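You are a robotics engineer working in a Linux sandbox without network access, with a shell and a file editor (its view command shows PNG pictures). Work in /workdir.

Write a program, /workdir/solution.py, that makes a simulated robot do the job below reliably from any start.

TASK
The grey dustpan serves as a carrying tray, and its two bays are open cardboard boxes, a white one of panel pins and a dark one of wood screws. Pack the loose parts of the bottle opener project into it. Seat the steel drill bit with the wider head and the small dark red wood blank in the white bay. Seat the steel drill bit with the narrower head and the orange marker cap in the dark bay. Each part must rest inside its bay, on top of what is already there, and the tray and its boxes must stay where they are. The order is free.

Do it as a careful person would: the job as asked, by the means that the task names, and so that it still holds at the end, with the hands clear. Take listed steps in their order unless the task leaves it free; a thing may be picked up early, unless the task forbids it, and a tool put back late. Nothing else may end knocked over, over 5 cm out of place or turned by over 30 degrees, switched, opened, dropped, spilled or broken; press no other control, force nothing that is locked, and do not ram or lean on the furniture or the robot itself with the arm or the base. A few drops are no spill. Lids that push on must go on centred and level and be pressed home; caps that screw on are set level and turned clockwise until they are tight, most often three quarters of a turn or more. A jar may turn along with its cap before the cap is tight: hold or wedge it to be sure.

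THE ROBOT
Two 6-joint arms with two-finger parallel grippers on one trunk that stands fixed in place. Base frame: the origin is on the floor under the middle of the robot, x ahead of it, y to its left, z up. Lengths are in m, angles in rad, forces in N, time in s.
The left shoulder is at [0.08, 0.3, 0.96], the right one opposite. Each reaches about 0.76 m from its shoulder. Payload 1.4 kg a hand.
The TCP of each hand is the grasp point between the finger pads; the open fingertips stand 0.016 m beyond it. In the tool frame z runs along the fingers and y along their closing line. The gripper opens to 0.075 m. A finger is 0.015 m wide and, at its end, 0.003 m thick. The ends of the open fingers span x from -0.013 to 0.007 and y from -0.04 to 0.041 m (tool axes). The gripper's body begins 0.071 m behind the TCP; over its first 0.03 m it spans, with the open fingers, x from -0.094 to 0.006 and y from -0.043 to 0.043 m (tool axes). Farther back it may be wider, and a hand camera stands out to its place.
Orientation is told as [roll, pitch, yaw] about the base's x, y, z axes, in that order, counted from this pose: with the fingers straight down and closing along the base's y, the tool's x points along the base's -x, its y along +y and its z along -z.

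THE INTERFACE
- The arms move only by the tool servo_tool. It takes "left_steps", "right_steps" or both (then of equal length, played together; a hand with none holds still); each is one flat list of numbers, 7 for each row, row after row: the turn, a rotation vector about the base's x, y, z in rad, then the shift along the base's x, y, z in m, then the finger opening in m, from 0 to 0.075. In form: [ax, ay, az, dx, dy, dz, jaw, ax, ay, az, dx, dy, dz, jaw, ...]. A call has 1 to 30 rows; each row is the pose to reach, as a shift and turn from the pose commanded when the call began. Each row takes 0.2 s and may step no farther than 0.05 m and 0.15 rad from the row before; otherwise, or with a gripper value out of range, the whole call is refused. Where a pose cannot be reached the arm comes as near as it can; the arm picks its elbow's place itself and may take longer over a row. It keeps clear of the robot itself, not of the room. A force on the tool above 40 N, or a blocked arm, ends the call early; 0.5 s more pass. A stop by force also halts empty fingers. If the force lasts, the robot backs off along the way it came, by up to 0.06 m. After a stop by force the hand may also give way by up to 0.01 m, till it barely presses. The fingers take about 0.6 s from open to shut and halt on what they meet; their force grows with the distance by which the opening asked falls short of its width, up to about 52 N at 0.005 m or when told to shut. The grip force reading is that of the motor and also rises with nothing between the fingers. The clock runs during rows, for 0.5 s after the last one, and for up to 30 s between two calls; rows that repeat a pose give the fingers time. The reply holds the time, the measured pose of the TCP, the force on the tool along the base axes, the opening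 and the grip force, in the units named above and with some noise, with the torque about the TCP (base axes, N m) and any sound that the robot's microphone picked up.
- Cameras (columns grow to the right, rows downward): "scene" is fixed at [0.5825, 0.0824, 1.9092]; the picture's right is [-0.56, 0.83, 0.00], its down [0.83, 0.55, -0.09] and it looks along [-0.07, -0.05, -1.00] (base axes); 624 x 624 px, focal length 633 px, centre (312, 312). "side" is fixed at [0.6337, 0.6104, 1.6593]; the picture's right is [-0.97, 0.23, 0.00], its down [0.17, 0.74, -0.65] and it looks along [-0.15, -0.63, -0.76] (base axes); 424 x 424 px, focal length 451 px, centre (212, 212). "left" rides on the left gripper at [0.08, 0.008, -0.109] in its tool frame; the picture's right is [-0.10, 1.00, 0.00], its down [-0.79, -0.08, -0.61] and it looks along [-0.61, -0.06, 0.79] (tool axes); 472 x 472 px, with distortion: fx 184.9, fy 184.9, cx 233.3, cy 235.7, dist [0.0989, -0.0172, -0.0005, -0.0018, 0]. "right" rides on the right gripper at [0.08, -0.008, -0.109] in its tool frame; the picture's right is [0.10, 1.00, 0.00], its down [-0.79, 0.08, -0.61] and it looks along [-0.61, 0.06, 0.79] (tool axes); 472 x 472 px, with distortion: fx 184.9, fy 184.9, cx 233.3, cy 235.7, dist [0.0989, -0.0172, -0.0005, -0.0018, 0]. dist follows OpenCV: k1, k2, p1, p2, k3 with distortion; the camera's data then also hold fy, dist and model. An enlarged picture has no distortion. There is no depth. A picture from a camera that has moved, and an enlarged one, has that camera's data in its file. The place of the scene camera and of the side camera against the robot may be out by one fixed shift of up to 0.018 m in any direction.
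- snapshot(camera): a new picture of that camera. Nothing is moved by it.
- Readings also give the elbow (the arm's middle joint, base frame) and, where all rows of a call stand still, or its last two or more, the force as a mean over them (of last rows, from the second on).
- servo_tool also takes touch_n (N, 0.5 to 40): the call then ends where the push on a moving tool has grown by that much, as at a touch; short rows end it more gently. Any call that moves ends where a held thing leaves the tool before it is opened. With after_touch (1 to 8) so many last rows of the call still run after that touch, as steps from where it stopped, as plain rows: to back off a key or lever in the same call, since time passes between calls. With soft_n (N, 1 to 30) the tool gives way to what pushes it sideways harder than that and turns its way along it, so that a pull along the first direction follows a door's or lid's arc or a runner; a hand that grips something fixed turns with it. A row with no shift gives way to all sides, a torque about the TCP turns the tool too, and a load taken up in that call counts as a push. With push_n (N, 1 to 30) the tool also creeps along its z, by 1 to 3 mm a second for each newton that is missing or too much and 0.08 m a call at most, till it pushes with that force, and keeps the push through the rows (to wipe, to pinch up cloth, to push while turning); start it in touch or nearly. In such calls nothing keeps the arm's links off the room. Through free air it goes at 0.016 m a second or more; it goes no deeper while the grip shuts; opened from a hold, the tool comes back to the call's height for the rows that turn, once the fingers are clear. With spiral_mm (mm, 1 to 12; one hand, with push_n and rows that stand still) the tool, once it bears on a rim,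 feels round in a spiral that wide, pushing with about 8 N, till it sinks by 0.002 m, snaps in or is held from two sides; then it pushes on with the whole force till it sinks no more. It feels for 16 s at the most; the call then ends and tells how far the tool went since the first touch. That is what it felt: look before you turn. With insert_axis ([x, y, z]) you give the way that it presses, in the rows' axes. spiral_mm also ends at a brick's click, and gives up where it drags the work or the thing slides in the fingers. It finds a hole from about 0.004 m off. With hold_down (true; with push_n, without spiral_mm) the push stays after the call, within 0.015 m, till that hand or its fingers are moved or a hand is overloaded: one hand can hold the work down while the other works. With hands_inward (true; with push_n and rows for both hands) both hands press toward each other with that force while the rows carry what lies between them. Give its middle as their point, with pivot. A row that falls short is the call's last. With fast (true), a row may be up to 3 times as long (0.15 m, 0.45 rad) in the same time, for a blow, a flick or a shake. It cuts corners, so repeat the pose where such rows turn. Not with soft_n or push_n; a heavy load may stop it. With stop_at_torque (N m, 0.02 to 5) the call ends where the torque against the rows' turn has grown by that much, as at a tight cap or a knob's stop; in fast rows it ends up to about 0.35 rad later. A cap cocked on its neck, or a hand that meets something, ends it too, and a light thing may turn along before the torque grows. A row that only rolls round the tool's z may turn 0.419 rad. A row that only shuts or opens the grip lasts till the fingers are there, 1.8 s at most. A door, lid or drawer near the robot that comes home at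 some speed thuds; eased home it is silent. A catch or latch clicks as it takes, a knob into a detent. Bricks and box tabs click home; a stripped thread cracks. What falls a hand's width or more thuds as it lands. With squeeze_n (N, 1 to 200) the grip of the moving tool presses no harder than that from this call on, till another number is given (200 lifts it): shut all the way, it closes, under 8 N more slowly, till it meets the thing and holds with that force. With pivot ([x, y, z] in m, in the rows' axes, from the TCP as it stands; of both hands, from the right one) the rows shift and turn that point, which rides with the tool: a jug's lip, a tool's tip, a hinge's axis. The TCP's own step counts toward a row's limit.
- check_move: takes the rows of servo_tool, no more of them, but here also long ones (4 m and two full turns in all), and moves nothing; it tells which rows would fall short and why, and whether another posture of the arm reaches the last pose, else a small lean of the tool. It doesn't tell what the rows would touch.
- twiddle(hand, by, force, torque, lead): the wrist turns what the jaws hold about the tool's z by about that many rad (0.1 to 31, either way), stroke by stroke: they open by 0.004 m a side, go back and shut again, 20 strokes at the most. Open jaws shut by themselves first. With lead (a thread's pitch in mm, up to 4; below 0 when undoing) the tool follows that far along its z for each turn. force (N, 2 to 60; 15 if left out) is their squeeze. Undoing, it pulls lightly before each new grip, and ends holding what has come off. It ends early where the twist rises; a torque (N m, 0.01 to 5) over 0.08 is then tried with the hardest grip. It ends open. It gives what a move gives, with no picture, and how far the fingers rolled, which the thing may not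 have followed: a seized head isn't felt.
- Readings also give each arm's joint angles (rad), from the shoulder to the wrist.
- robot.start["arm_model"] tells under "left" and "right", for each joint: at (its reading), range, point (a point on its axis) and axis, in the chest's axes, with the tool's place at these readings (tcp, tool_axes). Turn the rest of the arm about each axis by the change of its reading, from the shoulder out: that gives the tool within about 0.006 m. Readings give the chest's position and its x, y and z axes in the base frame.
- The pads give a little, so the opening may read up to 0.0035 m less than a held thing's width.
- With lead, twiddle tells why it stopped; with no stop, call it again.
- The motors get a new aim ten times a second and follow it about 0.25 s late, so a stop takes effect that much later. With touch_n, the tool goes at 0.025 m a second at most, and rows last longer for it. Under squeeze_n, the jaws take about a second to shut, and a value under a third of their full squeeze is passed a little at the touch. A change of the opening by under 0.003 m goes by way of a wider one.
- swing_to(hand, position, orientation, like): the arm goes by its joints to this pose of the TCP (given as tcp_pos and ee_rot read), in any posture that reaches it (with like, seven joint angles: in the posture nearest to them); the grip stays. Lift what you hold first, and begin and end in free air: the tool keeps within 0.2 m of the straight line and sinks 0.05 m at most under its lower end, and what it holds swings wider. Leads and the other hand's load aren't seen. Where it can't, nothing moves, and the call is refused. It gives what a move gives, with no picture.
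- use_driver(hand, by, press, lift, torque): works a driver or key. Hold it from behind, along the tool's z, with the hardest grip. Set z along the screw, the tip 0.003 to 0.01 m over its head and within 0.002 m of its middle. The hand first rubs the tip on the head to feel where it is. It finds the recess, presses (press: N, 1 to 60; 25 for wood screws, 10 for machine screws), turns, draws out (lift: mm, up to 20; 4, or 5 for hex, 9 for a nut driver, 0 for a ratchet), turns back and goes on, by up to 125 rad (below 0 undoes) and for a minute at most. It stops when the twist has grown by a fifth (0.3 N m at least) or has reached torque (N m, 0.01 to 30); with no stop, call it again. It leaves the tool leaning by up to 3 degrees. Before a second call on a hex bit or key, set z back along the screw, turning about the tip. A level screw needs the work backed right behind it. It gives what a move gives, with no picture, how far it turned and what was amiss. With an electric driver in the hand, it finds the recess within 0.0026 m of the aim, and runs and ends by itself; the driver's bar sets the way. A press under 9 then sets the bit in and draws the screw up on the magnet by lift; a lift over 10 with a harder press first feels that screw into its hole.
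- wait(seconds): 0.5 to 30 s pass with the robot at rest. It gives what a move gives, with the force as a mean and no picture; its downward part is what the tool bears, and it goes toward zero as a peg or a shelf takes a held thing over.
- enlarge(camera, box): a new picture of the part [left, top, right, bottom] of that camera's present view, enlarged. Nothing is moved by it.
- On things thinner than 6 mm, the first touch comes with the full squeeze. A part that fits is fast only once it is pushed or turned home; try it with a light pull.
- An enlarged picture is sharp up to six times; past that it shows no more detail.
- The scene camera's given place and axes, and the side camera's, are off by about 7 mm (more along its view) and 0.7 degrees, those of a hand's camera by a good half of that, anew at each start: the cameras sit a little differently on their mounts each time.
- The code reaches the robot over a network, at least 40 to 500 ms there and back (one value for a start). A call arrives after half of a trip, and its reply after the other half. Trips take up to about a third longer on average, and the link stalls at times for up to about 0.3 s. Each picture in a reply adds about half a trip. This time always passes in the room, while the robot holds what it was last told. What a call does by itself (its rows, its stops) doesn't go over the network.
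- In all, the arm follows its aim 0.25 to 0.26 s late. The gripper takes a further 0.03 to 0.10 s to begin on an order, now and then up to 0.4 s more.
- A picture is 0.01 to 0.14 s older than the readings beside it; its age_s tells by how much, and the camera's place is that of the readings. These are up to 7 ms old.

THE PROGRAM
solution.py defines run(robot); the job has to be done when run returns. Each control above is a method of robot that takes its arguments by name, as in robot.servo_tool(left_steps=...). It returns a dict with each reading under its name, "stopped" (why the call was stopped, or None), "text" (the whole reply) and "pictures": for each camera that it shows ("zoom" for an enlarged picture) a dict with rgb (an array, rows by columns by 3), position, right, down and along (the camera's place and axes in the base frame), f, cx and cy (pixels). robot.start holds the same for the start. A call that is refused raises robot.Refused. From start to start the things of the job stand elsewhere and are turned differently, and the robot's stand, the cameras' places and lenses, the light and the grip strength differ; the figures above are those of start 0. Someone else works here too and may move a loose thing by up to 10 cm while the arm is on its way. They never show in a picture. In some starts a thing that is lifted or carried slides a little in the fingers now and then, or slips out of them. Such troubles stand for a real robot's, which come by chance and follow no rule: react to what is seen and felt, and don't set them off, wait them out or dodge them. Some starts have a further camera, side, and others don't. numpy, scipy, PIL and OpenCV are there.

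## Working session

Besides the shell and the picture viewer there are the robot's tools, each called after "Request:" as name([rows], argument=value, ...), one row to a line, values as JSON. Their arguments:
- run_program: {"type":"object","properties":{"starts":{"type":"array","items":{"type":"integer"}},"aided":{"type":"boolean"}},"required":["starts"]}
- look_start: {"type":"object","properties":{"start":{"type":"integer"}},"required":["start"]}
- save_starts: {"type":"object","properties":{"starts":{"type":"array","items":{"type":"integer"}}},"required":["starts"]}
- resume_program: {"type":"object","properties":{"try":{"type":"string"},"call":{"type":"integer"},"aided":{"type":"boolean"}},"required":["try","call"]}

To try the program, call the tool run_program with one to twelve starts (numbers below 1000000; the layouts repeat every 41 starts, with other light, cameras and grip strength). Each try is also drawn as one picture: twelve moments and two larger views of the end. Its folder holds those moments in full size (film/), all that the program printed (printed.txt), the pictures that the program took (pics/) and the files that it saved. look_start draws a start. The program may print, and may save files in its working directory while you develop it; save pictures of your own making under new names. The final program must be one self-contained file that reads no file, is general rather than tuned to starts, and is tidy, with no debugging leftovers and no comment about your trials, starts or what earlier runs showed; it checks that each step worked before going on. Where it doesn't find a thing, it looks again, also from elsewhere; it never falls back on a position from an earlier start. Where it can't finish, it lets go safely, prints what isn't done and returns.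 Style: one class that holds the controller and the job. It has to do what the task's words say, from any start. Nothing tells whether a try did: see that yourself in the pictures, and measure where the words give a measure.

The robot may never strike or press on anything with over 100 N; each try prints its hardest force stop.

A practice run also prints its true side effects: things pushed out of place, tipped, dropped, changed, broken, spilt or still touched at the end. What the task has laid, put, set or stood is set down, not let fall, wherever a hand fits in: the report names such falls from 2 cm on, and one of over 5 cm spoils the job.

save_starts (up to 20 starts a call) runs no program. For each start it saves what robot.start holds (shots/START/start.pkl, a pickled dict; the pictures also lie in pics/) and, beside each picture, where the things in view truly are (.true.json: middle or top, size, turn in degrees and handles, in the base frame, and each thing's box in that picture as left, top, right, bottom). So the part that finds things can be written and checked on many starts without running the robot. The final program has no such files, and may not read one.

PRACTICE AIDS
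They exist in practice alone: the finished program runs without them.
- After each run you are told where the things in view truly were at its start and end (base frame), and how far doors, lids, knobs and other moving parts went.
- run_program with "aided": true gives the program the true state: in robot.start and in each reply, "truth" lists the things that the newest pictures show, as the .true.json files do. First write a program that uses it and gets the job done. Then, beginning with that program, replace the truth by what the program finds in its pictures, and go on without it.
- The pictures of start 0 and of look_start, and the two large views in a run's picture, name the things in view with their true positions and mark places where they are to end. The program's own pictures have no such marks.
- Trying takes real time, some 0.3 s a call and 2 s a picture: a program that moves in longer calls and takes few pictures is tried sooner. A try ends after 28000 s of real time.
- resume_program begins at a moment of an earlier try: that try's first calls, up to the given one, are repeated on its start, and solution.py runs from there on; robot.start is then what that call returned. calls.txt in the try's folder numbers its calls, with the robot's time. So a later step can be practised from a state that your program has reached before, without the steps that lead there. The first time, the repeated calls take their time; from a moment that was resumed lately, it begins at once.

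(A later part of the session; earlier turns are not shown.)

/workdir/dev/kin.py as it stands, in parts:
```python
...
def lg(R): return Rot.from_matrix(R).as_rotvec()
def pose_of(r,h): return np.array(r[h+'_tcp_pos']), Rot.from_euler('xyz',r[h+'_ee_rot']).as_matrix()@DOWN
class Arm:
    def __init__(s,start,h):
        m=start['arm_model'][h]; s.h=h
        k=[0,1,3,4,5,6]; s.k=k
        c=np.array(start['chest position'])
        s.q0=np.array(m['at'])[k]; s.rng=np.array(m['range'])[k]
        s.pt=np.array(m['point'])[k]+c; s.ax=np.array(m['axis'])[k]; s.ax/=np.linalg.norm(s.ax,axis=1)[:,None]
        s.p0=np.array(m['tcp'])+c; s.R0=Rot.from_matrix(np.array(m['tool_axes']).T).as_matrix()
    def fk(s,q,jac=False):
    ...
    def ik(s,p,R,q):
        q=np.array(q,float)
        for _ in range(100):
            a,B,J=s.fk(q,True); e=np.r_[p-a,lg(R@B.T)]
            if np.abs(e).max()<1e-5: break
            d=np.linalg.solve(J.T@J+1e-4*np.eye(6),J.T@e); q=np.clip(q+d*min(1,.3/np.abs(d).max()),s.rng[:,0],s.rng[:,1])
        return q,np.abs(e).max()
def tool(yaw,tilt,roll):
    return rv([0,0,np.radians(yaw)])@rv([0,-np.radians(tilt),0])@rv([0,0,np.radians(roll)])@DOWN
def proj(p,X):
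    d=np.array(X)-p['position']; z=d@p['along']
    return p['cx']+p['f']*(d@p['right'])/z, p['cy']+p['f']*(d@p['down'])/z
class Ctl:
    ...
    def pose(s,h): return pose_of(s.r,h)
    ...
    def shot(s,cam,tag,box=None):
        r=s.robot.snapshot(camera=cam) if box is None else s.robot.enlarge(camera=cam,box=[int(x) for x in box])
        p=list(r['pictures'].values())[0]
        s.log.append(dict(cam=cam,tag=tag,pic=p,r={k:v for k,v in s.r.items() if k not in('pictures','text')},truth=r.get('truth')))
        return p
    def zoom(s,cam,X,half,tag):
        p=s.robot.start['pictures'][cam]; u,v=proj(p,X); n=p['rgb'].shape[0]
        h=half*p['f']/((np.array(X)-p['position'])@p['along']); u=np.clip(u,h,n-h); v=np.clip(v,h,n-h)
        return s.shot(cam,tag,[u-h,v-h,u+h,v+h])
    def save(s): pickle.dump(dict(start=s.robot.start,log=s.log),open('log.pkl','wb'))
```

```bash
cd /workdir && cat > dev/g1.py <<'E'
import sys; sys.path.insert(0,'dev')
from kin import *
L=pickle.load(open('runs/003_start4/log.pkl','rb'))['log']
ims=[]
def rect(e,ax,off=0):
    p,R=pose_of(e['r'],'left')
    a=np.arange(-.12,.12,.0004); z=np.arange(-.2,.05,.0004)
    A,Z=np.meshgrid(a,z); X=np.zeros(A.shape+(3,)); X[...,ax]=A; X[...,2]=Z; X[...,1-ax]=off
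    u,v=proj(e['pic'],p+X@R.T)
    im=cv2.remap(e['pic']['rgb'][:,:,::-1],u.astype('f'),v.astype('f'),cv2.INTER_CUBIC)
    im=(255*(im/255.)**.6).astype(np.uint8)
    for i in range(0,600,50):
        cv2.line(im,(i,0),(i,8),(0,255,0)); cv2.putText(im,'%d'%round(a[i]*1e3),(i-10,20),0,.35,(0,0,255))
        for j in range(0,625,50): cv2.circle(im,(i,j),1,(0,255,0))
    for i in range(0,625,50): cv2.putText(im,'%d'%round(z[i]*1e3),(0,i+4),0,.35,(0,0,255))
    return im
for e in L:
    if e['cam']=='scene' and e['tag'] in('g0_0.075','g0_0.02'): ims.append(rect(e,1))
for e in L:
    if e['cam']=='scene' and e['tag'] in('g90_0.02','g-90_0.02'): ims.append(rect(e,0))
for e in L:
    if e['cam']=='left' and e['tag'] in('g0_0.075','g90_0.02'): ims.append(cv2.resize(e['pic']['rgb'][:,:,::-1],ims[0].shape[1::-1]))
cv2.imwrite('dev/t.png',np.vstack([np.hstack(ims[0::2]),np.hstack(ims[1::2])]))
E
python3 dev/g1.py
```

```text
(no output)
```

View /workdir/dev/t.png

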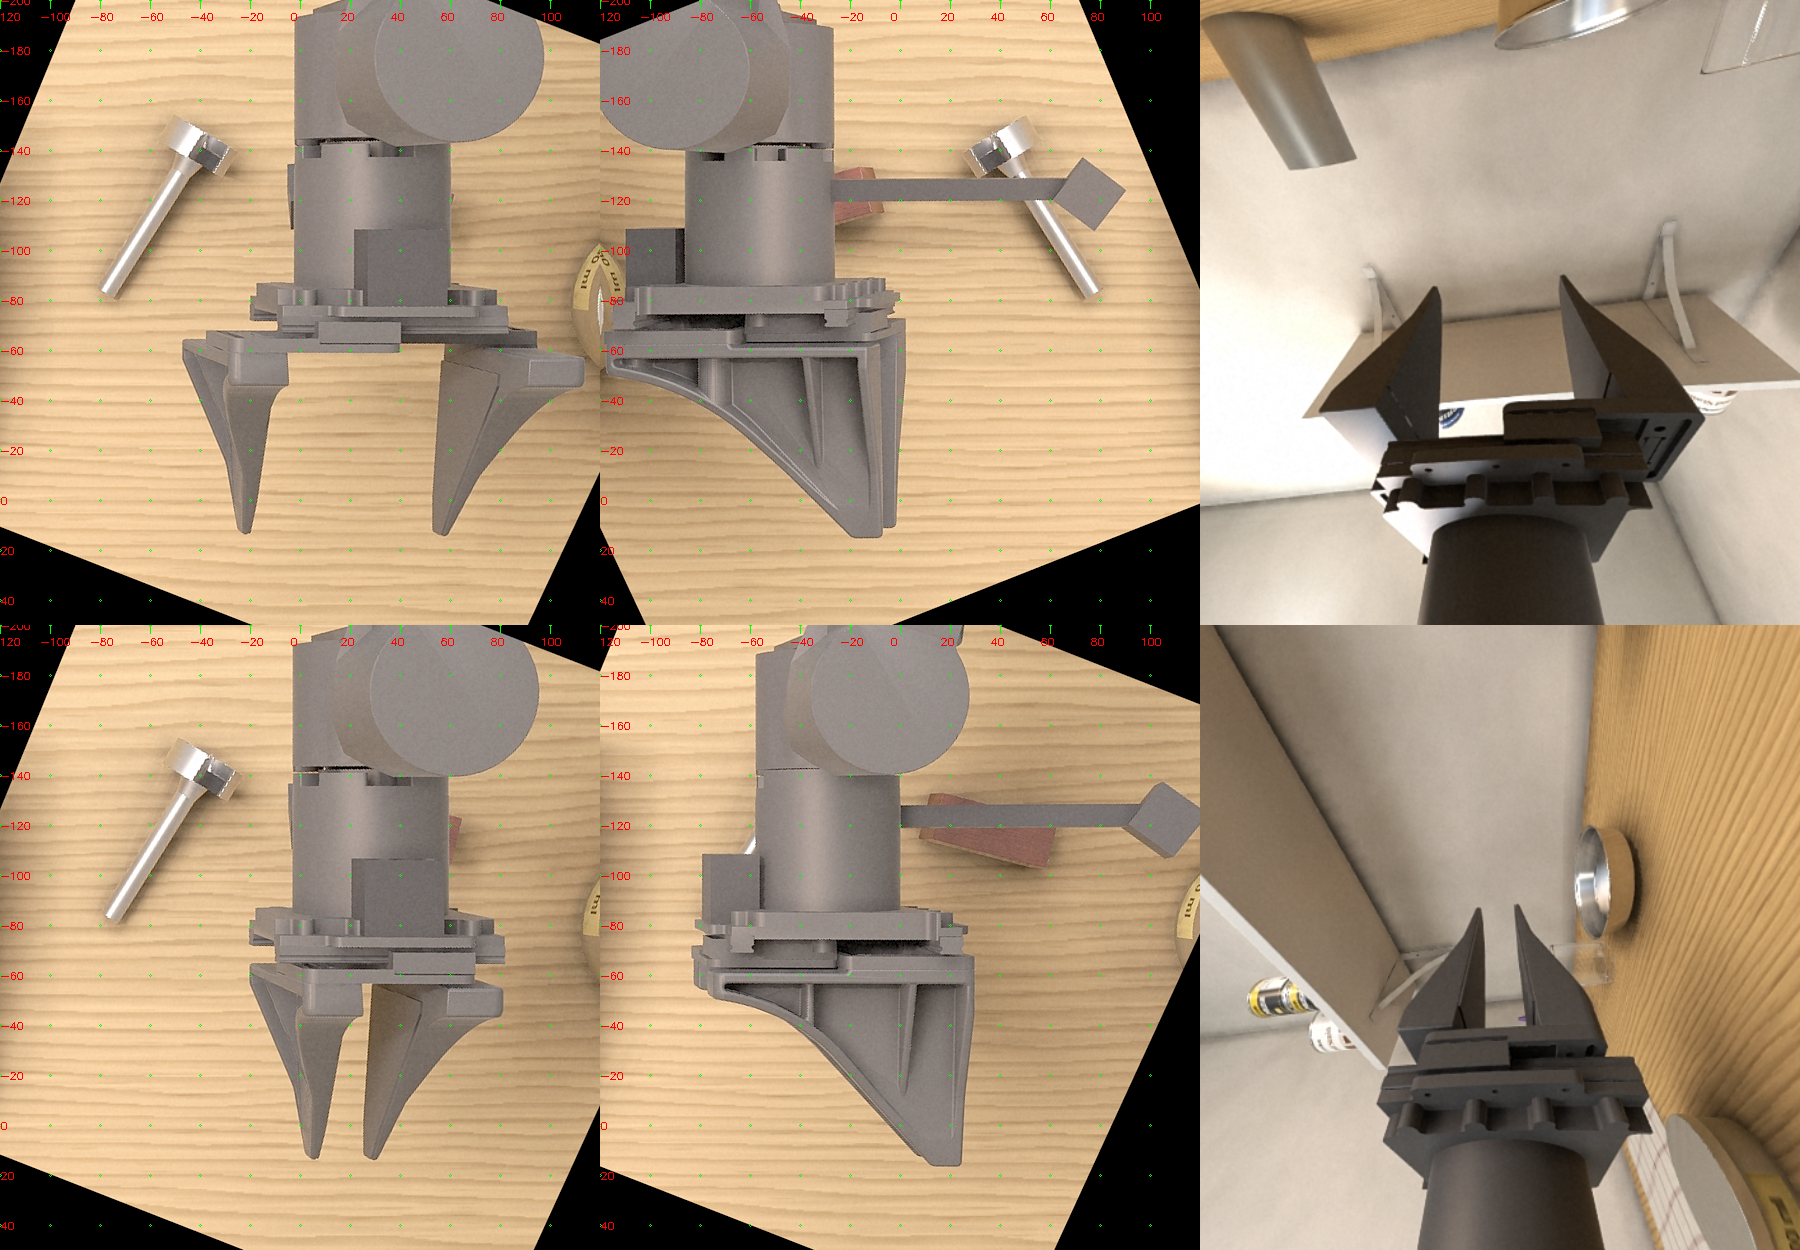

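```bash
cd /workdir && cat > dev/g2.py <<'E'
import sys; sys.path.insert(0,'dev')
from kin import *
L=pickle.load(open('runs/003_start4/log.pkl','rb'))['log']
def rect(pic,c,z,hx,hy,res):
    xs=np.arange(hx,-hx,-res); ys=np.arange(hy,-hy,-res)
    Y,X=np.meshgrid(ys,xs); P=np.dstack([X+c[0],Y+c[1],X*0+z])
    u,v=proj(pic,P)
    im=cv2.remap(pic['rgb'][:,:,::-1],u.astype('f'),v.astype('f'),cv2.INTER_CUBIC)
    st=int(round(.01/res))
    for i in range(0,len(ys),st):
        if (i//st)%2==0: cv2.putText(im,'%d'%round(ys[i]*1e3),(i-10,12),0,.4,(0,255,255))
        for j in range(0,len(xs),st): cv2.circle(im,(i,j),1,(0,255,0))
    for j in range(0,len(xs),st): cv2.putText(im,'%d'%round(xs[j]*1e3),(0,j+4),0,.4,(0,255,255))
    return im
g=lambda c,t:[e for e in L if e['cam']==c and e['tag']==t][0]['pic']
a=[rect(g(c,t),p,.955,.06,.08,.0002) for c in('scene','side') for t,p in(('white',[.62,0]),('dark',[.62,-.113]))]
print(g('side','pan')['position'])
cv2.imwrite('dev/t.png',np.vstack([np.hstack(a[:2]),np.hstack(a[2:])]))
E
python3 dev/g2.py
```

```text
[0.7312 0.6219 1.5074]
```

View /workdir/dev/t.png

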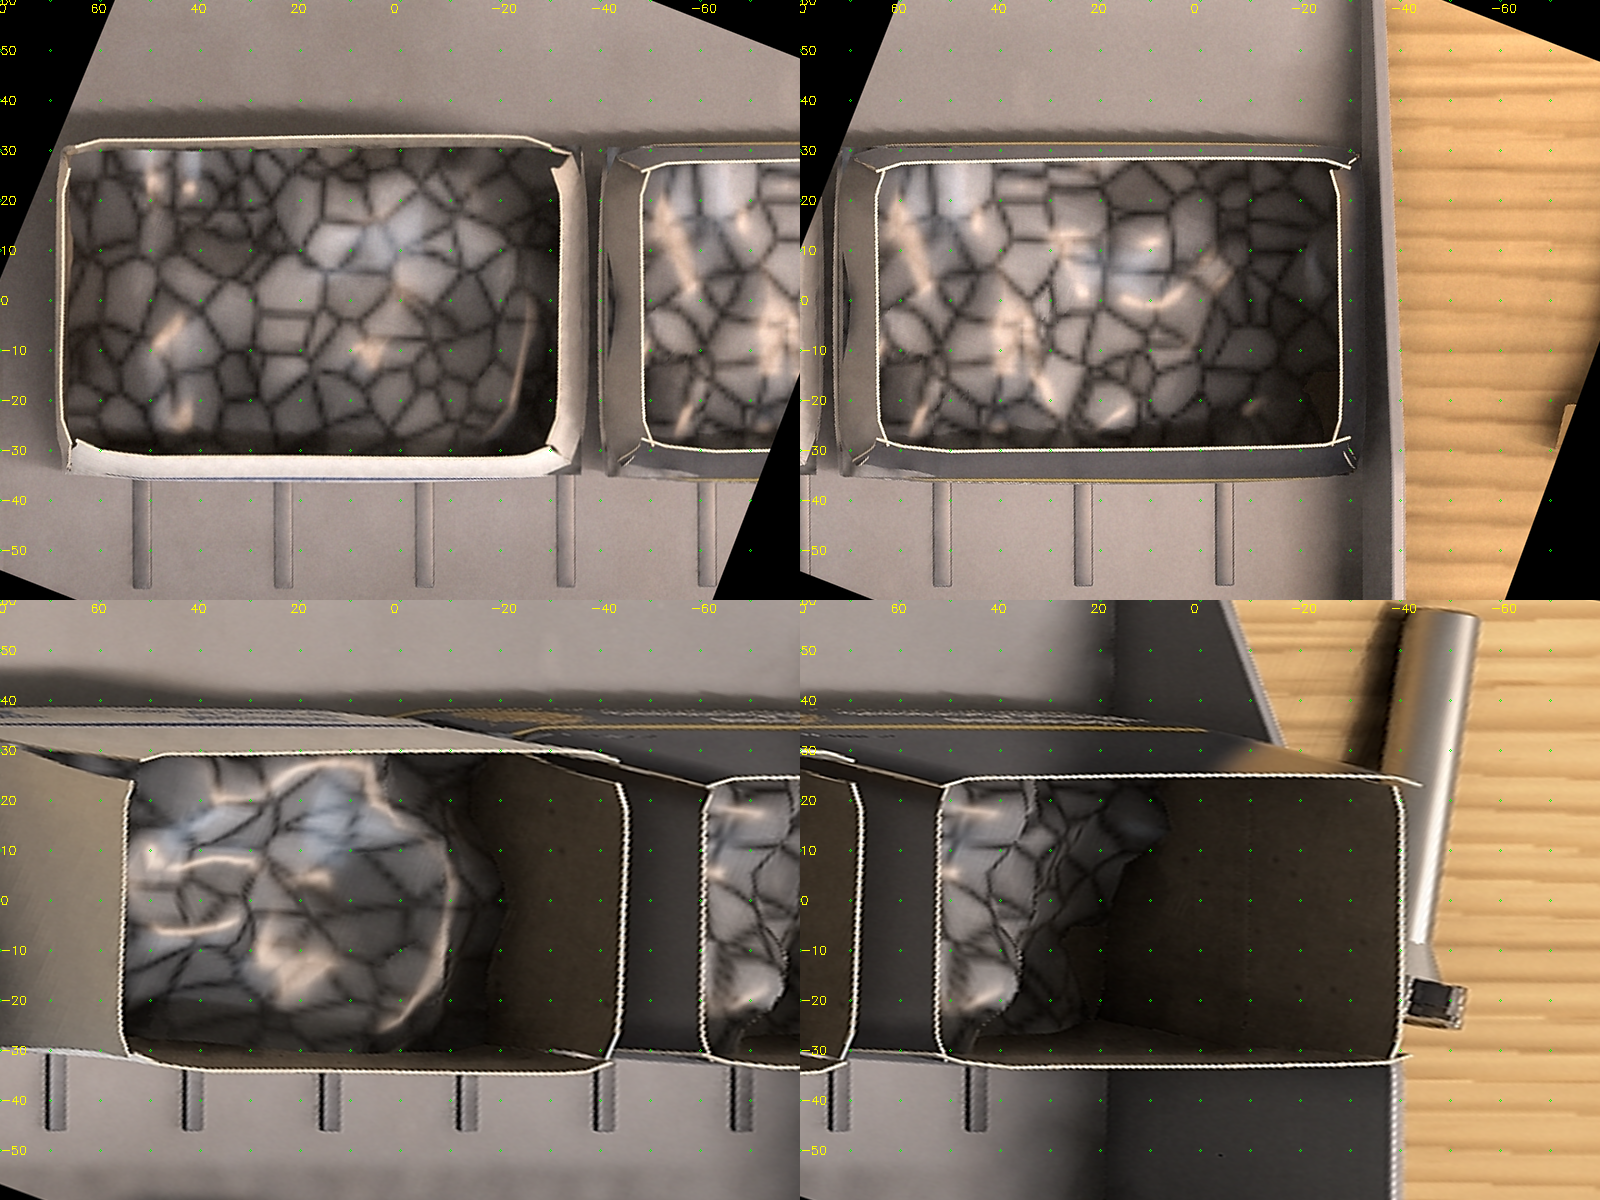

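```bash
cd /workdir && cat >> dev/kin.py <<'E'
    def goq(s,h,q,jaw=None,**kw):
        if jaw is not None: s.jaw[h]=jaw
        A=s.arm[h]; q0=s.q(h); a,B=A.fk(q0)
        for n in range(1,31):
            P=[A.fk(q0+(q-q0)*i/n) for i in range(n+1)]
            if all(np.linalg.norm(x[0]-y[0])<.035 and np.linalg.norm(lg(x[1]@y[1].T))<.13 for x,y in zip(P,P[1:])): break
        rows=[]
        for p,R in P[1:]: rows+=[*lg(R@B.T),*(p-a),s.jaw[h]]
        s.r=s.robot.servo_tool(**{h+'_steps':[float(x) for x in rows]},**kw)
        print(h,'dq',np.round((s.q(h)-q)*1e3),s.r['stopped'],[v for k,v in s.r.items() if 'reach' in k])
    def to(s,h,p,tilt,roll,jaw=None):
        A=s.arm[h]; yaw=np.degrees(np.arctan2(p[1]-A.pt[0][1],p[0]-A.pt[0][0]))
        for t in range(tilt,90,5):
            q,e=A.ik(np.array(p),tool(yaw,t,roll),A.q0)
            if e<1e-3 and q[2]>.6 and q[3]<1.45: break
        s.goq(h,q,jaw)
E
cat > dev/e2.py <<'E'
def run(robot):
    c=Ctl(robot)
    T={t['name']:np.array(t['centre']) for t in robot.start['truth']}
    w=T['box of panel pins']; d=T['box of wood screws']; m=(w+d)/2
    c.zoom('scene',m,.14,'pan')
    N={'left':['35 mm Forstner bit','red hardwood blank'],'right':['20 mm Forstner bit','orange marker cap']}
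    for h in N:
        for n in N[h]: c.zoom('scene',T[n],.14,n)
    for h in N:
        p,R=c.pose(h)
        q=c.q(h); q[1]-=.4; c.goq(h,q)
        c.shot(h,'open',[100,130,370,400])
        for n,roll in zip(N[h],(-15,75)):
            c.to(h,[*T[n][:2],1.01],15,roll,.035); c.shot(h,n)
            c.to(h,[*T[n][:2],.965],15,roll); c.shot(h,n); c.shot(h,n+' z',[100,100,370,370])
            c.to(h,[*T[n][:2],1.03],15,roll)
        b=w if h=='left' else d
        for roll in (80,0,-80):
            c.to(h,[*b[:2],1.03],20,roll,.012); c.shot(h,'box')
        c.to(h,[*b[:2],.99],20,roll); c.shot(h,'box'); c.shot(h,'box z',[100,100,370,370])
        c.to(h,[*b[:2],1.05],20,roll)
        c.goq(h,q)
    c.save()
E
cat dev/kin.py dev/e2.py > solution.py
```

```text
(no output)
```

Request:
run_program(starts=[4,2,3], aided=true)

```text
start 4: the program ran to its end; ended at 70 s after 55 calls; force stops 0; side effects: none; picture: runs/004_start4/film.png
truly, at the start (base frame, m): 35 mm Forstner bit middle [0.588, 0.158, 0.912], turned -90.0 degrees; box of panel pins middle [0.62, 0.0, 0.93], turned -90.0 degrees; red hardwood blank middle [0.583, 0.267, 0.91], turned 76.0 degrees; 20 mm Forstner bit middle [0.633, -0.231, 0.908], turned -90.0 degrees; box of wood screws middle [0.62, -0.113, 0.93], turned -90.0 degrees; orange marker cap middle [0.521, -0.256, 0.906], turned 0.0 degrees; black marker cap middle [0.582, -0.424, 0.907], turned -167.0 degrees; wax tin middle [0.632, 0.4, 0.916], turned -90.0 degrees; wax tin lid middle [0.632, 0.4, 0.931], turned -90.0 degrees; black marker middle [0.596, -0.482, 0.906], turned -167.0 degrees; dustpan middle [0.582, -0.051, 0.932], turned 0.0 degrees; top tool unit drawer middle [0.709, -0.36, 0.779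], slid to 0.0 (shut 0.0, open 0.475); cotton rag middle [0.645, 0.608, 0.901], its own corners [[0.532, 0.697, 0.901], [0.554, 0.501, 0.901], [0.751, 0.522, 0.901], [0.729, 0.718, 0.901]], 100% lying open; second tool unit drawer middle [0.709, -0.36, 0.635], slid to 0.0 (shut 0.0, open 0.475); left finish cupboard door middle [0.511, 0.459, 0.511], turned to 0.0 degrees (shut 0.0, open 108.0); right finish cupboard door middle [0.511, 0.121, 0.511], turned to 0.0 degrees (shut 0.0, open 108.0)
truly, at the end (base frame, m): 35 mm Forstner bit middle [0.588, 0.158, 0.912], turned -90.0 degrees; box of panel pins middle [0.62, 0.0, 0.93], turned -90.0 degrees; red hardwood blank middle [0.583, 0.267, 0.91], turned 76.0 degrees; 20 mm Forstner bit middle [0.633, -0.231, 0.908], turned -90.0 degrees; box of wood screws middle [0.62, -0.113, 0.93], turned -90.0 degrees; orange marker cap middle [0.521, -0.256, 0.906], turned 0.0 degrees; black marker cap middle [0.582, -0.424, 0.907], turned -167.0 degrees; wax tin lid middle [0.632, 0.4, 0.931], turned -90.0 degrees; wax tin middle [0.632, 0.4, 0.916], turned -90.0 degrees; black marker middle [0.596, -0.482, 0.906], turned -167.0 degrees; dustpan middle [0.582, -0.051, 0.932], turned 0.0 degrees; top tool unit drawer middle [0.709, -0.36, 0.779], slid to 0.0 (shut 0.0, open 0.475); cotton rag middle [0.645, 0.608, 0.901], its own corners [[0.532, 0.697, 0.901], [0.554, 0.501, 0.901], [0.751, 0.522, 0.901], [0.729, 0.718, 0.901]], 100% lying open
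truly, parts that move: top tool unit drawer slides from 0 (shut) to 475 (open) mm: 0 at the start, 0 to 0 on the way, 0 at the end; second tool unit drawer slides from 0 (shut) to 475 (open) mm: 0 at the start, 0 to 0 on the way, 0 at the end; left finish cupboard door turns from 0 (shut) to 108 (open) degrees: 0 at the start, 0 to 0 on the way, 0 at the end; right finish cupboard door turns from 0 (shut) to 108 (open) degrees: 0 at the start, 0 to 0 on the way, 0 at the end
left dq [-4.  0.  2. -5. -2.  0.] None []
left dq [ -0. -24.  24.  -4.  -1.   7.] None []
left dq [  3.  10. -25.   9.   3.  -4.] None []
left dq [-3. 19. -8.  7. -1. -3.] None []
left dq [  7.   1. -13.   7.  14.  -4.] None []
left dq [  3. -14.   4.   3.   3.   1.] None []
left dq [ 2. 13. -7.  3. -3.  6.] None []
left dq [ -7. -13.  13.   1.  -2.  -3.] None []
left dq [ -3.   9. -19.   8.  -7.  14.] None []
left dq [  3.  14.  22. -23.   7.  -2.] None []
left dq [  4. -44.  39. -25.  12.  -6.] None []
left dq [ -2.  14. -22.  11.  -1.  -2.] None []
left dq [ -2.   4.  19. -28.  -9. -11.] None []
right dq [ 3. -2.  9. -7.  3.  0.] None []
right dq [ -6.   7. -34.  17.  -1.  -6.] None []
right dq [ 0. -8.  7. -2.  1.  2.] None []
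right dq [-3.  8. 25. -3. -2. -1.] None []
right dq [ -3.  37. -77.  49. -23.   6.] None []
right dq [-1. -1.  2.  1. -3. -2.] None []
right dq [ 4. -3. 13. -4.  7.  1.] None []
right dq [ -3.  -5. -27.  18.  -3.   6.] None []
right dq [  8.  25.  -7.  -2.   7. -16.] None []
right dq [  9.  -9. -24.  14.  22.   6.] None []
right dq [ -2.   8. -28.  21.  -1.   7.] None []
right dq [ -4.  14.  35. -11.  -3.  -4.] None []
right dq [-16.   4. -52.  37. -35. -14.] None []

start 2: the program ran to its end; ended at 55 s after 55 calls; force stops 0; side effects: none; picture: runs/004_start2/film.png
truly, at the start (base frame, m): 35 mm Forstner bit middle [0.538, 0.208, 0.912], turned -90.0 degrees; box of panel pins middle [0.57, 0.05, 0.93], turned -90.0 degrees; red hardwood blank middle [0.507, 0.314, 0.91], turned 59.0 degrees; 20 mm Forstner bit middle [0.583, -0.181, 0.908], turned -90.0 degrees; box of wood screws middle [0.57, -0.063, 0.93], turned -90.0 degrees; orange marker cap middle [0.471, -0.206, 0.906], turned 0.0 degrees; black marker cap middle [0.532, -0.374, 0.907], turned -167.0 degrees; black marker middle [0.546, -0.432, 0.906], turned -167.0 degrees; wax tin middle [0.582, 0.45, 0.916], turned -90.0 degrees; wax tin lid middle [0.582, 0.45, 0.931], turned -90.0 degrees; top tool unit drawer middle [0.659, -0.31, 0.779], slid to 0.0 (shut 0.0, open 0.475); dustpan middle [0.532, -0.001, 0.932], turned 0.0 degrees; right finish cupboard door middle [0.461, 0.171, 0.511], turned to 0.0 degrees (shut 0.0, open 108.0); second tool unit drawer middle [0.659, -0.31, 0.635], slid to 0.0 (shut 0.0, open 0.475)
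truly, at the end (base frame, m): 35 mm Forstner bit middle [0.538, 0.208, 0.912], turned -90.0 degrees; box of panel pins middle [0.57, 0.05, 0.93], turned -90.0 degrees; red hardwood blank middle [0.507, 0.314, 0.91], turned 59.0 degrees; 20 mm Forstner bit middle [0.583, -0.181, 0.908], turned -90.0 degrees; box of wood screws middle [0.57, -0.063, 0.93], turned -90.0 degrees; orange marker cap middle [0.471, -0.206, 0.906], turned 0.0 degrees; black marker cap middle [0.532, -0.374, 0.907], turned -167.0 degrees; black marker middle [0.546, -0.432, 0.906], turned -167.0 degrees; wax tin lid middle [0.582, 0.45, 0.931], turned -90.0 degrees; wax tin middle [0.582, 0.45, 0.916], turned -90.0 degrees; top tool unit drawer middle [0.659, -0.31, 0.779], slid to 0.0 (shut 0.0, open 0.475); dustpan middle [0.532, -0.001, 0.932], turned 0.0 degrees
truly, parts that move: top tool unit drawer slides from 0 (shut) to 475 (open) mm: 0 at the start, 0 to 0 on the way, 0 at the end; right finish cupboard door turns from 0 (shut) to 108 (open) degrees: 0 at the start, 0 to 0 on the way, 0 at the end; second tool unit drawer slides from 0 (shut) to 475 (open) mm: 0 at the start, 0 to 0 on the way, 0 at the end
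left dq [-2.  5.  4. -7.  5.  0.] None []
left dq [-2. -8. -6.  6. -7.  3.] None []
left dq [  2.   2. -17.   9.  -1.  -0.] None []
left dq [ -0.  -3.  50. -24.   2.   0.] None []
left dq [  9.  23. -40.  21.  18.  -5.] None []
left dq [ 0.  4.  0.  4. -3. -3.] None []
left dq [ -1. -26.  12.  -8.  -1.  -1.] None []
left dq [-10.  12. -40.  34.  -4.  -1.] None []
left dq [ 5. 17.  8. -5.  3. 14.] None []
left dq [ -5.  -6. -23.  12. -18.  -3.] None []
left dq [ -2. -15.  12.  -4.  -6.  -6.] None []
left dq [  2.  30. -25.  27.   2.   0.] None []
left dq [ 14.   5. -15.   0.  26.   5.] None []
right dq [-2.  9.  5. -7. -4. -2.] None []
right dq [  2. -32.  35. -13.  10.   4.] None []
right dq [-1. -1. -9.  4.  1.  1.] None []
right dq [ 2. 18. 16. -5. -2. -3.] None []
right dq [-14.  30. -66.  39. -26.  -7.] None []
right dq [-0.  4. -4. 10.  0. -2.] None []
right dq [ -0. -25.  20. -19.   0.  -4.] None []
right dq [  3.   7. -32.  38.   4.  12.] None []
right dq [  7.  25. -48.  23.   9. -10.] None []
right dq [ -3.  10.  19. -17.  -1.  -5.] None []
right dq [ -2. -41.  22. -24.  -6.   4.] None []
right dq [-1.  2. 15. -1. -0.  2.] None []
right dq [ 17.   5.  15. -14.  15.  20.] None []

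start 3: the program ran to its end; ended at 53 s after 55 calls; force stops 0; side effects: none; picture: runs/004_start3/film.png
truly, at the start (base frame, m): 35 mm Forstner bit middle [0.488, 0.258, 0.912], turned -90.0 degrees; box of panel pins middle [0.52, 0.1, 0.93], turned -90.0 degrees; red hardwood blank middle [0.698, 0.268, 0.91], turned 26.0 degrees; 20 mm Forstner bit middle [0.533, -0.131, 0.908], turned -90.0 degrees; box of wood screws middle [0.52, -0.013, 0.93], turned -90.0 degrees; orange marker cap middle [0.421, -0.156, 0.906], turned 0.0 degrees; black marker cap middle [0.482, -0.324, 0.907], turned -167.0 degrees; black marker middle [0.496, -0.382, 0.906], turned -167.0 degrees; wax tin middle [0.532, 0.5, 0.916], turned -90.0 degrees; wax tin lid middle [0.532, 0.5, 0.931], turned -90.0 degrees; top tool unit drawer middle [0.609, -0.26, 0.779], slid to 0.0 (shut 0.0, open 0.475); dustpan middle [0.482, 0.049, 0.932], turned 0.0 degrees; second tool unit drawer middle [0.609, -0.26, 0.635], slid to 0.0 (shut 0.0, open 0.475); right finish cupboard door middle [0.411, 0.221, 0.511], turned to 0.0 degrees (shut 0.0, open 108.0)
truly, at the end (base frame, m): 35 mm Forstner bit middle [0.488, 0.258, 0.912], turned -90.0 degrees; box of panel pins middle [0.52, 0.1, 0.93], turned -90.0 degrees; red hardwood blank middle [0.698, 0.268, 0.91], turned 26.0 degrees; 20 mm Forstner bit middle [0.533, -0.131, 0.908], turned -90.0 degrees; box of wood screws middle [0.52, -0.013, 0.93], turned -90.0 degrees; orange marker cap middle [0.421, -0.156, 0.906], turned 0.0 degrees; black marker cap middle [0.482, -0.324, 0.907], turned -167.0 degrees; black marker middle [0.496, -0.382, 0.906], turned -167.0 degrees; wax tin lid middle [0.532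, 0.5, 0.931], turned -90.0 degrees; wax tin middle [0.532, 0.5, 0.916], turned -90.0 degrees; dustpan middle [0.482, 0.049, 0.932], turned 0.0 degrees; top tool unit drawer middle [0.609, -0.26, 0.779], slid to 0.0 (shut 0.0, open 0.475); battery charger middle [0.742, -0.17, 0.92], turned -90.0 degrees
truly, parts that move: top tool unit drawer slides from 0 (shut) to 475 (open) mm: 0 at the start, 0 to 0 on the way, 0 at the end; second tool unit drawer slides from 0 (shut) to 475 (open) mm: 0 at the start, 0 to 0 on the way, 0 at the end; right finish cupboard door turns from 0 (shut) to 108 (open) degrees: 0 at the start, 0 to 0 on the way, 0 at the end
left dq [-4.  4. -3. -3. -5. -2.] None []
left dq [  1. -20.  24. -13.   5.   9.] None []
left dq [  1.  26. -16.  13.   2.  -1.] None []
left dq [ -2.   1.  12. -12.  -2.  -5.] None []
left dq [  9. -15. -19.  35.  23.  -1.] None []
left dq [ 0. -4. -5. -6.  1.  3.] None []
left dq [-1. 33. 12. -9.  2. -1.] None []
left dq [  1.   9. -56.  31.  -4.  -0.] None []
left dq [ -7.  10. -16.  16. -16.   2.] None []
left dq [ -9.   2. -48.  25. -16.  -6.] None []
left dq [ 4. 31.  0.  8. -1. -3.] None []
left dq [  1.  11. -36.  10.   2.  -2.] None []
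left dq [  3.   0. -26.  34.  11.  -4.] None []
right dq [ 3. 10.  0.  0.  0.  0.] None []
right dq [  0. -41.  55. -31.   8.   3.] None []
right dq [ -1.  10. -19.   9.  -1.   3.] None []
right dq [ 1. 16. -9.  7. -1. -1.] None []
right dq [ -8.  14. -21.  19. -13.   2.] None []
right dq [ 3. -4.  2.  1.  1. -2.] None []
right dq [  1. -22.  23. -17.  -1.  -5.] None []
right dq [  1.  17. -45.  35.   6.   9.] None []
right dq [  4.  32. -21.   9.   5. -19.] None []
right dq [  6. -14. -12.   9.  21.   5.] None []
right dq [-4. -5. -8.  4. -2.  8.] None []
right dq [ 2. 25.  5.  8.  6.  3.] None []
right dq [ -4.  16. -39.  31. -28.  -2.] None []
```

```bash
cd /workdir && cat > dev/g3.py <<'E'
import sys; sys.path.insert(0,'dev')
from kin import *
L=pickle.load(open('runs/004_start4/log.pkl','rb'))['log']
for i,e in enumerate(L): print(i,e['cam'],e['tag'],end='; ')
ims=[L[i]['pic']['rgb'][:,:,::-1] for i in (5,6,8,10,12,13,16,19,20,22,24,28)]
cv2.imwrite('dev/t.png',np.vstack([np.hstack(ims[i:i+4]) for i in (0,4,8)]))
E
python3 dev/g3.py
```

```text
0 scene pan; 1 scene 35 mm Forstner bit; 2 scene red hardwood blank; 3 scene 20 mm Forstner bit; 4 scene orange marker cap; 5 left open; 6 left 35 mm Forstner bit; 7 left 35 mm Forstner bit; 8 left 35 mm Forstner bit z; 9 left red hardwood blank; 10 left red hardwood blank; 11 left red hardwood blank z; 12 left box; 13 left box; 14 left box; 15 left box; 16 left box z; 17 right open; 18 right 20 mm Forstner bit; 19 right 20 mm Forstner bit; 20 right 20 mm Forstner bit z; 21 right orange marker cap; 22 right orange marker cap; 23 right orange marker cap z; 24 right box; 25 right box; 26 right box; 27 right box; 28 right box z; 
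```

View /workdir/dev/t.png

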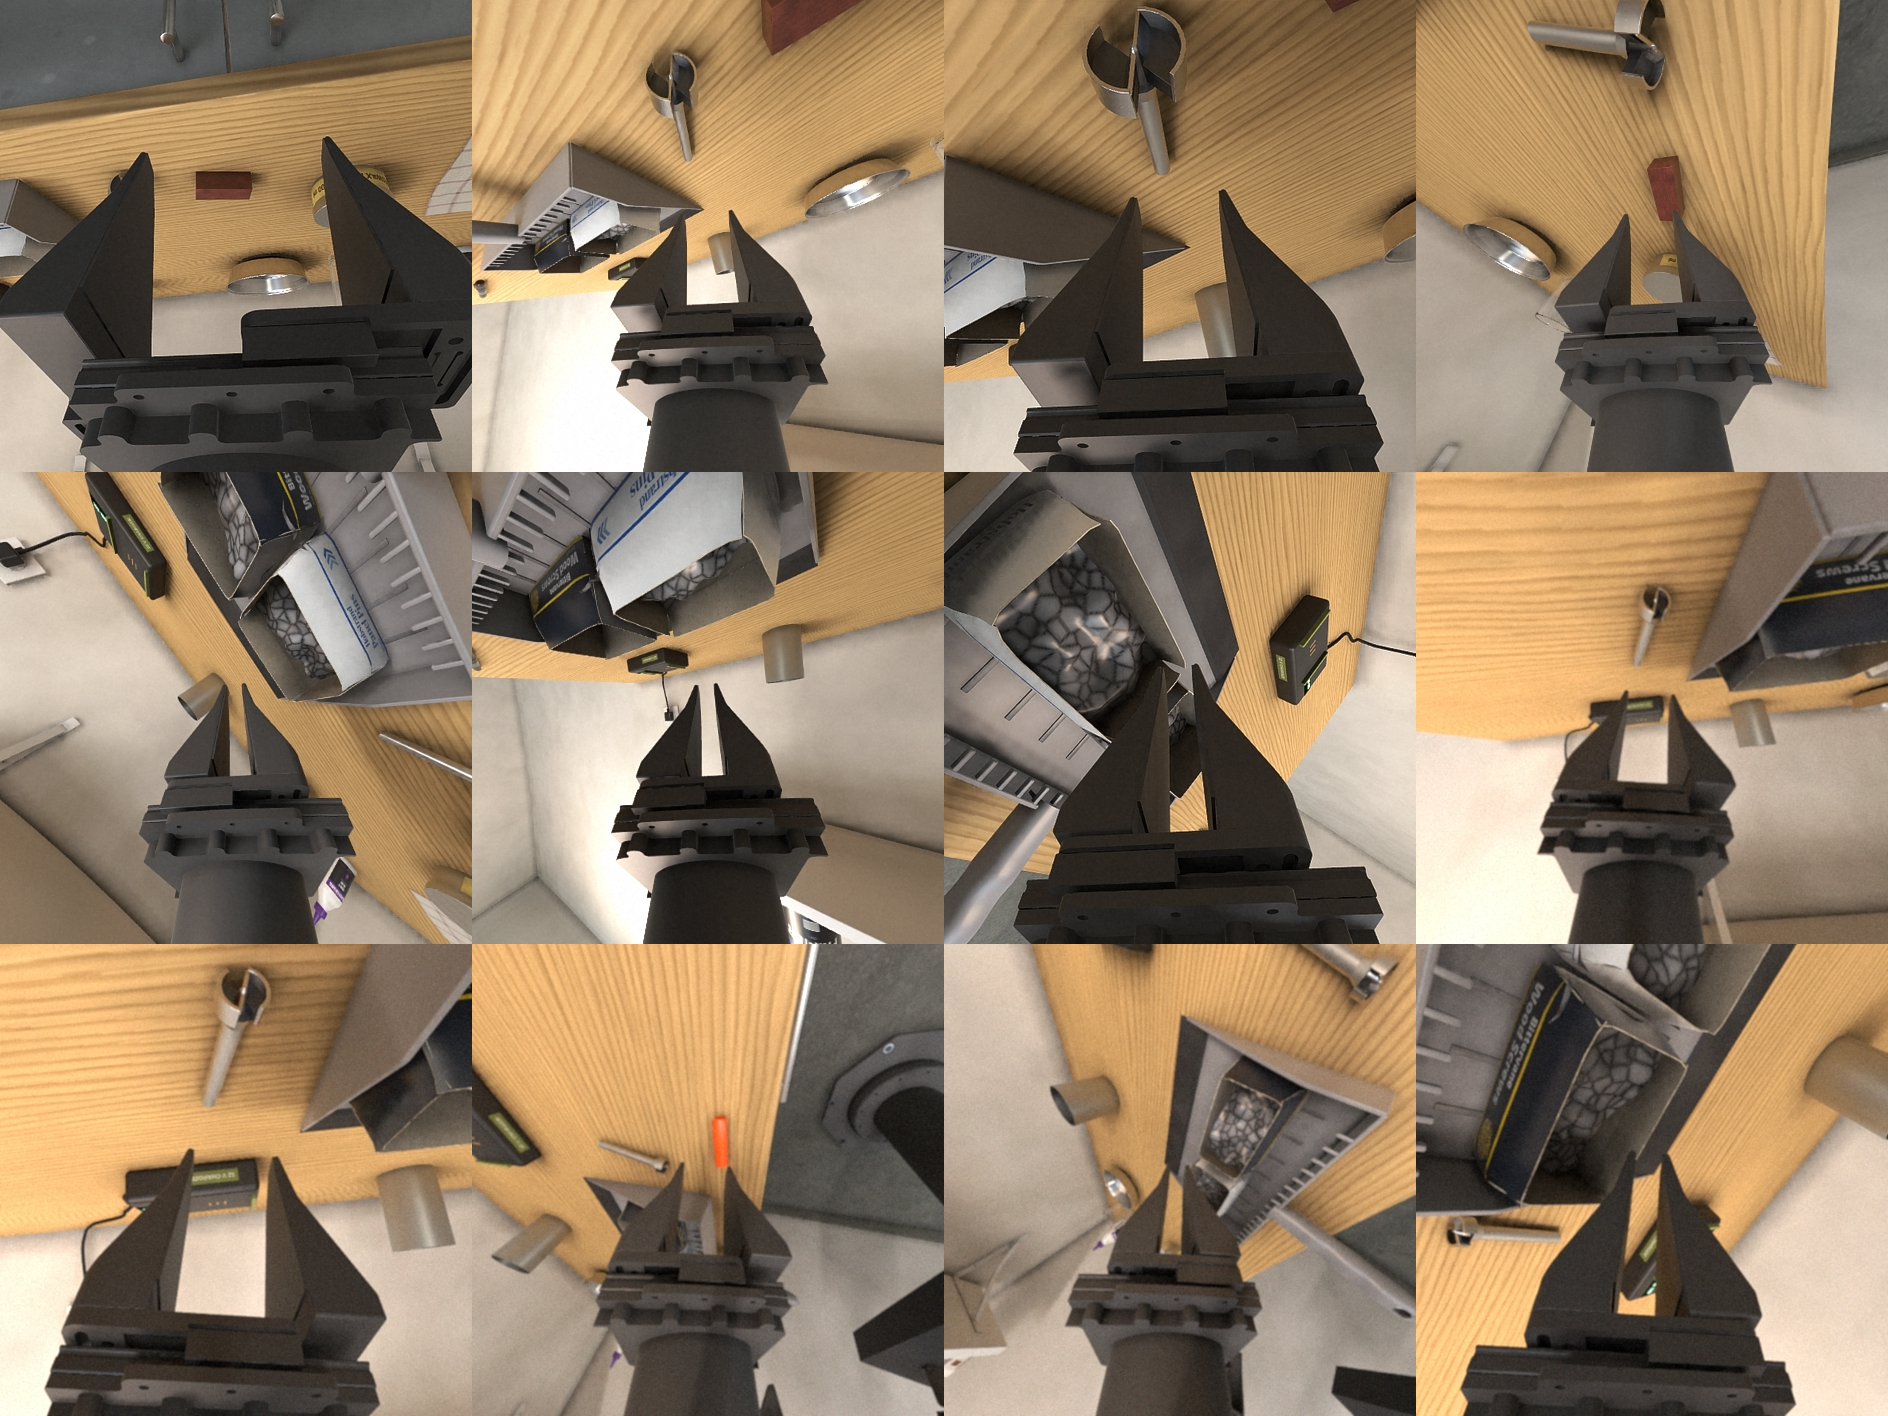

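```bash
cd /workdir && cat > dev/vis.py <<'E'
import sys; sys.path.insert(0,'dev')
from kin import *
from scipy import ndimage as ndi
def cam_of(p):
    return dict(pos=np.array(p['position'],float),R=Rot.from_matrix(np.array([p['right'],p['down'],p['along']]).T).as_matrix(),f=p['f'],fy=p.get('fy',p['f']),cx=p['cx'],cy=p['cy'],dist=p.get('dist'),rgb=p['rgb'])
def project(c,X):
    d=(X-c['pos'])@c['R']; z=np.maximum(d[...,2],1e-3); x=d[...,0]/z; y=d[...,1]/z
    if c['dist'] is not None:
        k1,k2,p1,p2,k3=c['dist']; r=np.minimum(x*x+y*y,3.); g=1+r*(k1+r*(k2+r*k3))
        x=np.clip(x,-3,3);y=np.clip(y,-3,3)
        x,y=x*g+2*p1*x*y+p2*(r+2*x*x),y*g+p1*(r+2*y*y)+2*p2*x*y
    return np.stack([c['cx']-.5+c['f']*x,c['cy']-.5+c['fy']*y],-1)
def ortho(c,ctr,half,res,z=.9):
    a=np.arange(-half,half,res); X,Y=np.meshgrid(a,a,indexing='ij')
    uv=project(c,np.dstack([X+ctr[0],Y+ctr[1],X*0+z])).astype('f')
    return cv2.remap(c['rgb'],uv[...,0],uv[...,1],cv2.INTER_LINEAR)
E
cat > dev/g4.py <<'E'
from vis import *
D=pickle.load(open('runs/004_start4/log.pkl','rb'));L=D['log']
T={t['name']:np.array(t['centre']) for t in D['start']['truth']}
rows=[]
for idx in ((1,6,7),(3,18,19)):
    ims=[]
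    for i in idx:
        im=ortho(cam_of(L[i]['pic']),T[L[i]['tag']],.14,.0005)
        g=np.log(im[...,:2].mean(2)+5); b=cv2.GaussianBlur(g,(0,0),1)-cv2.GaussianBlur(g,(0,0),6)
        ims.append(np.clip(128+b*1200,0,255).astype(np.uint8))
    rows.append(np.hstack(ims))
cv2.imwrite('dev/t.png',np.vstack(rows))
E
python3 dev/g4.py
```

```text
(no output)
```

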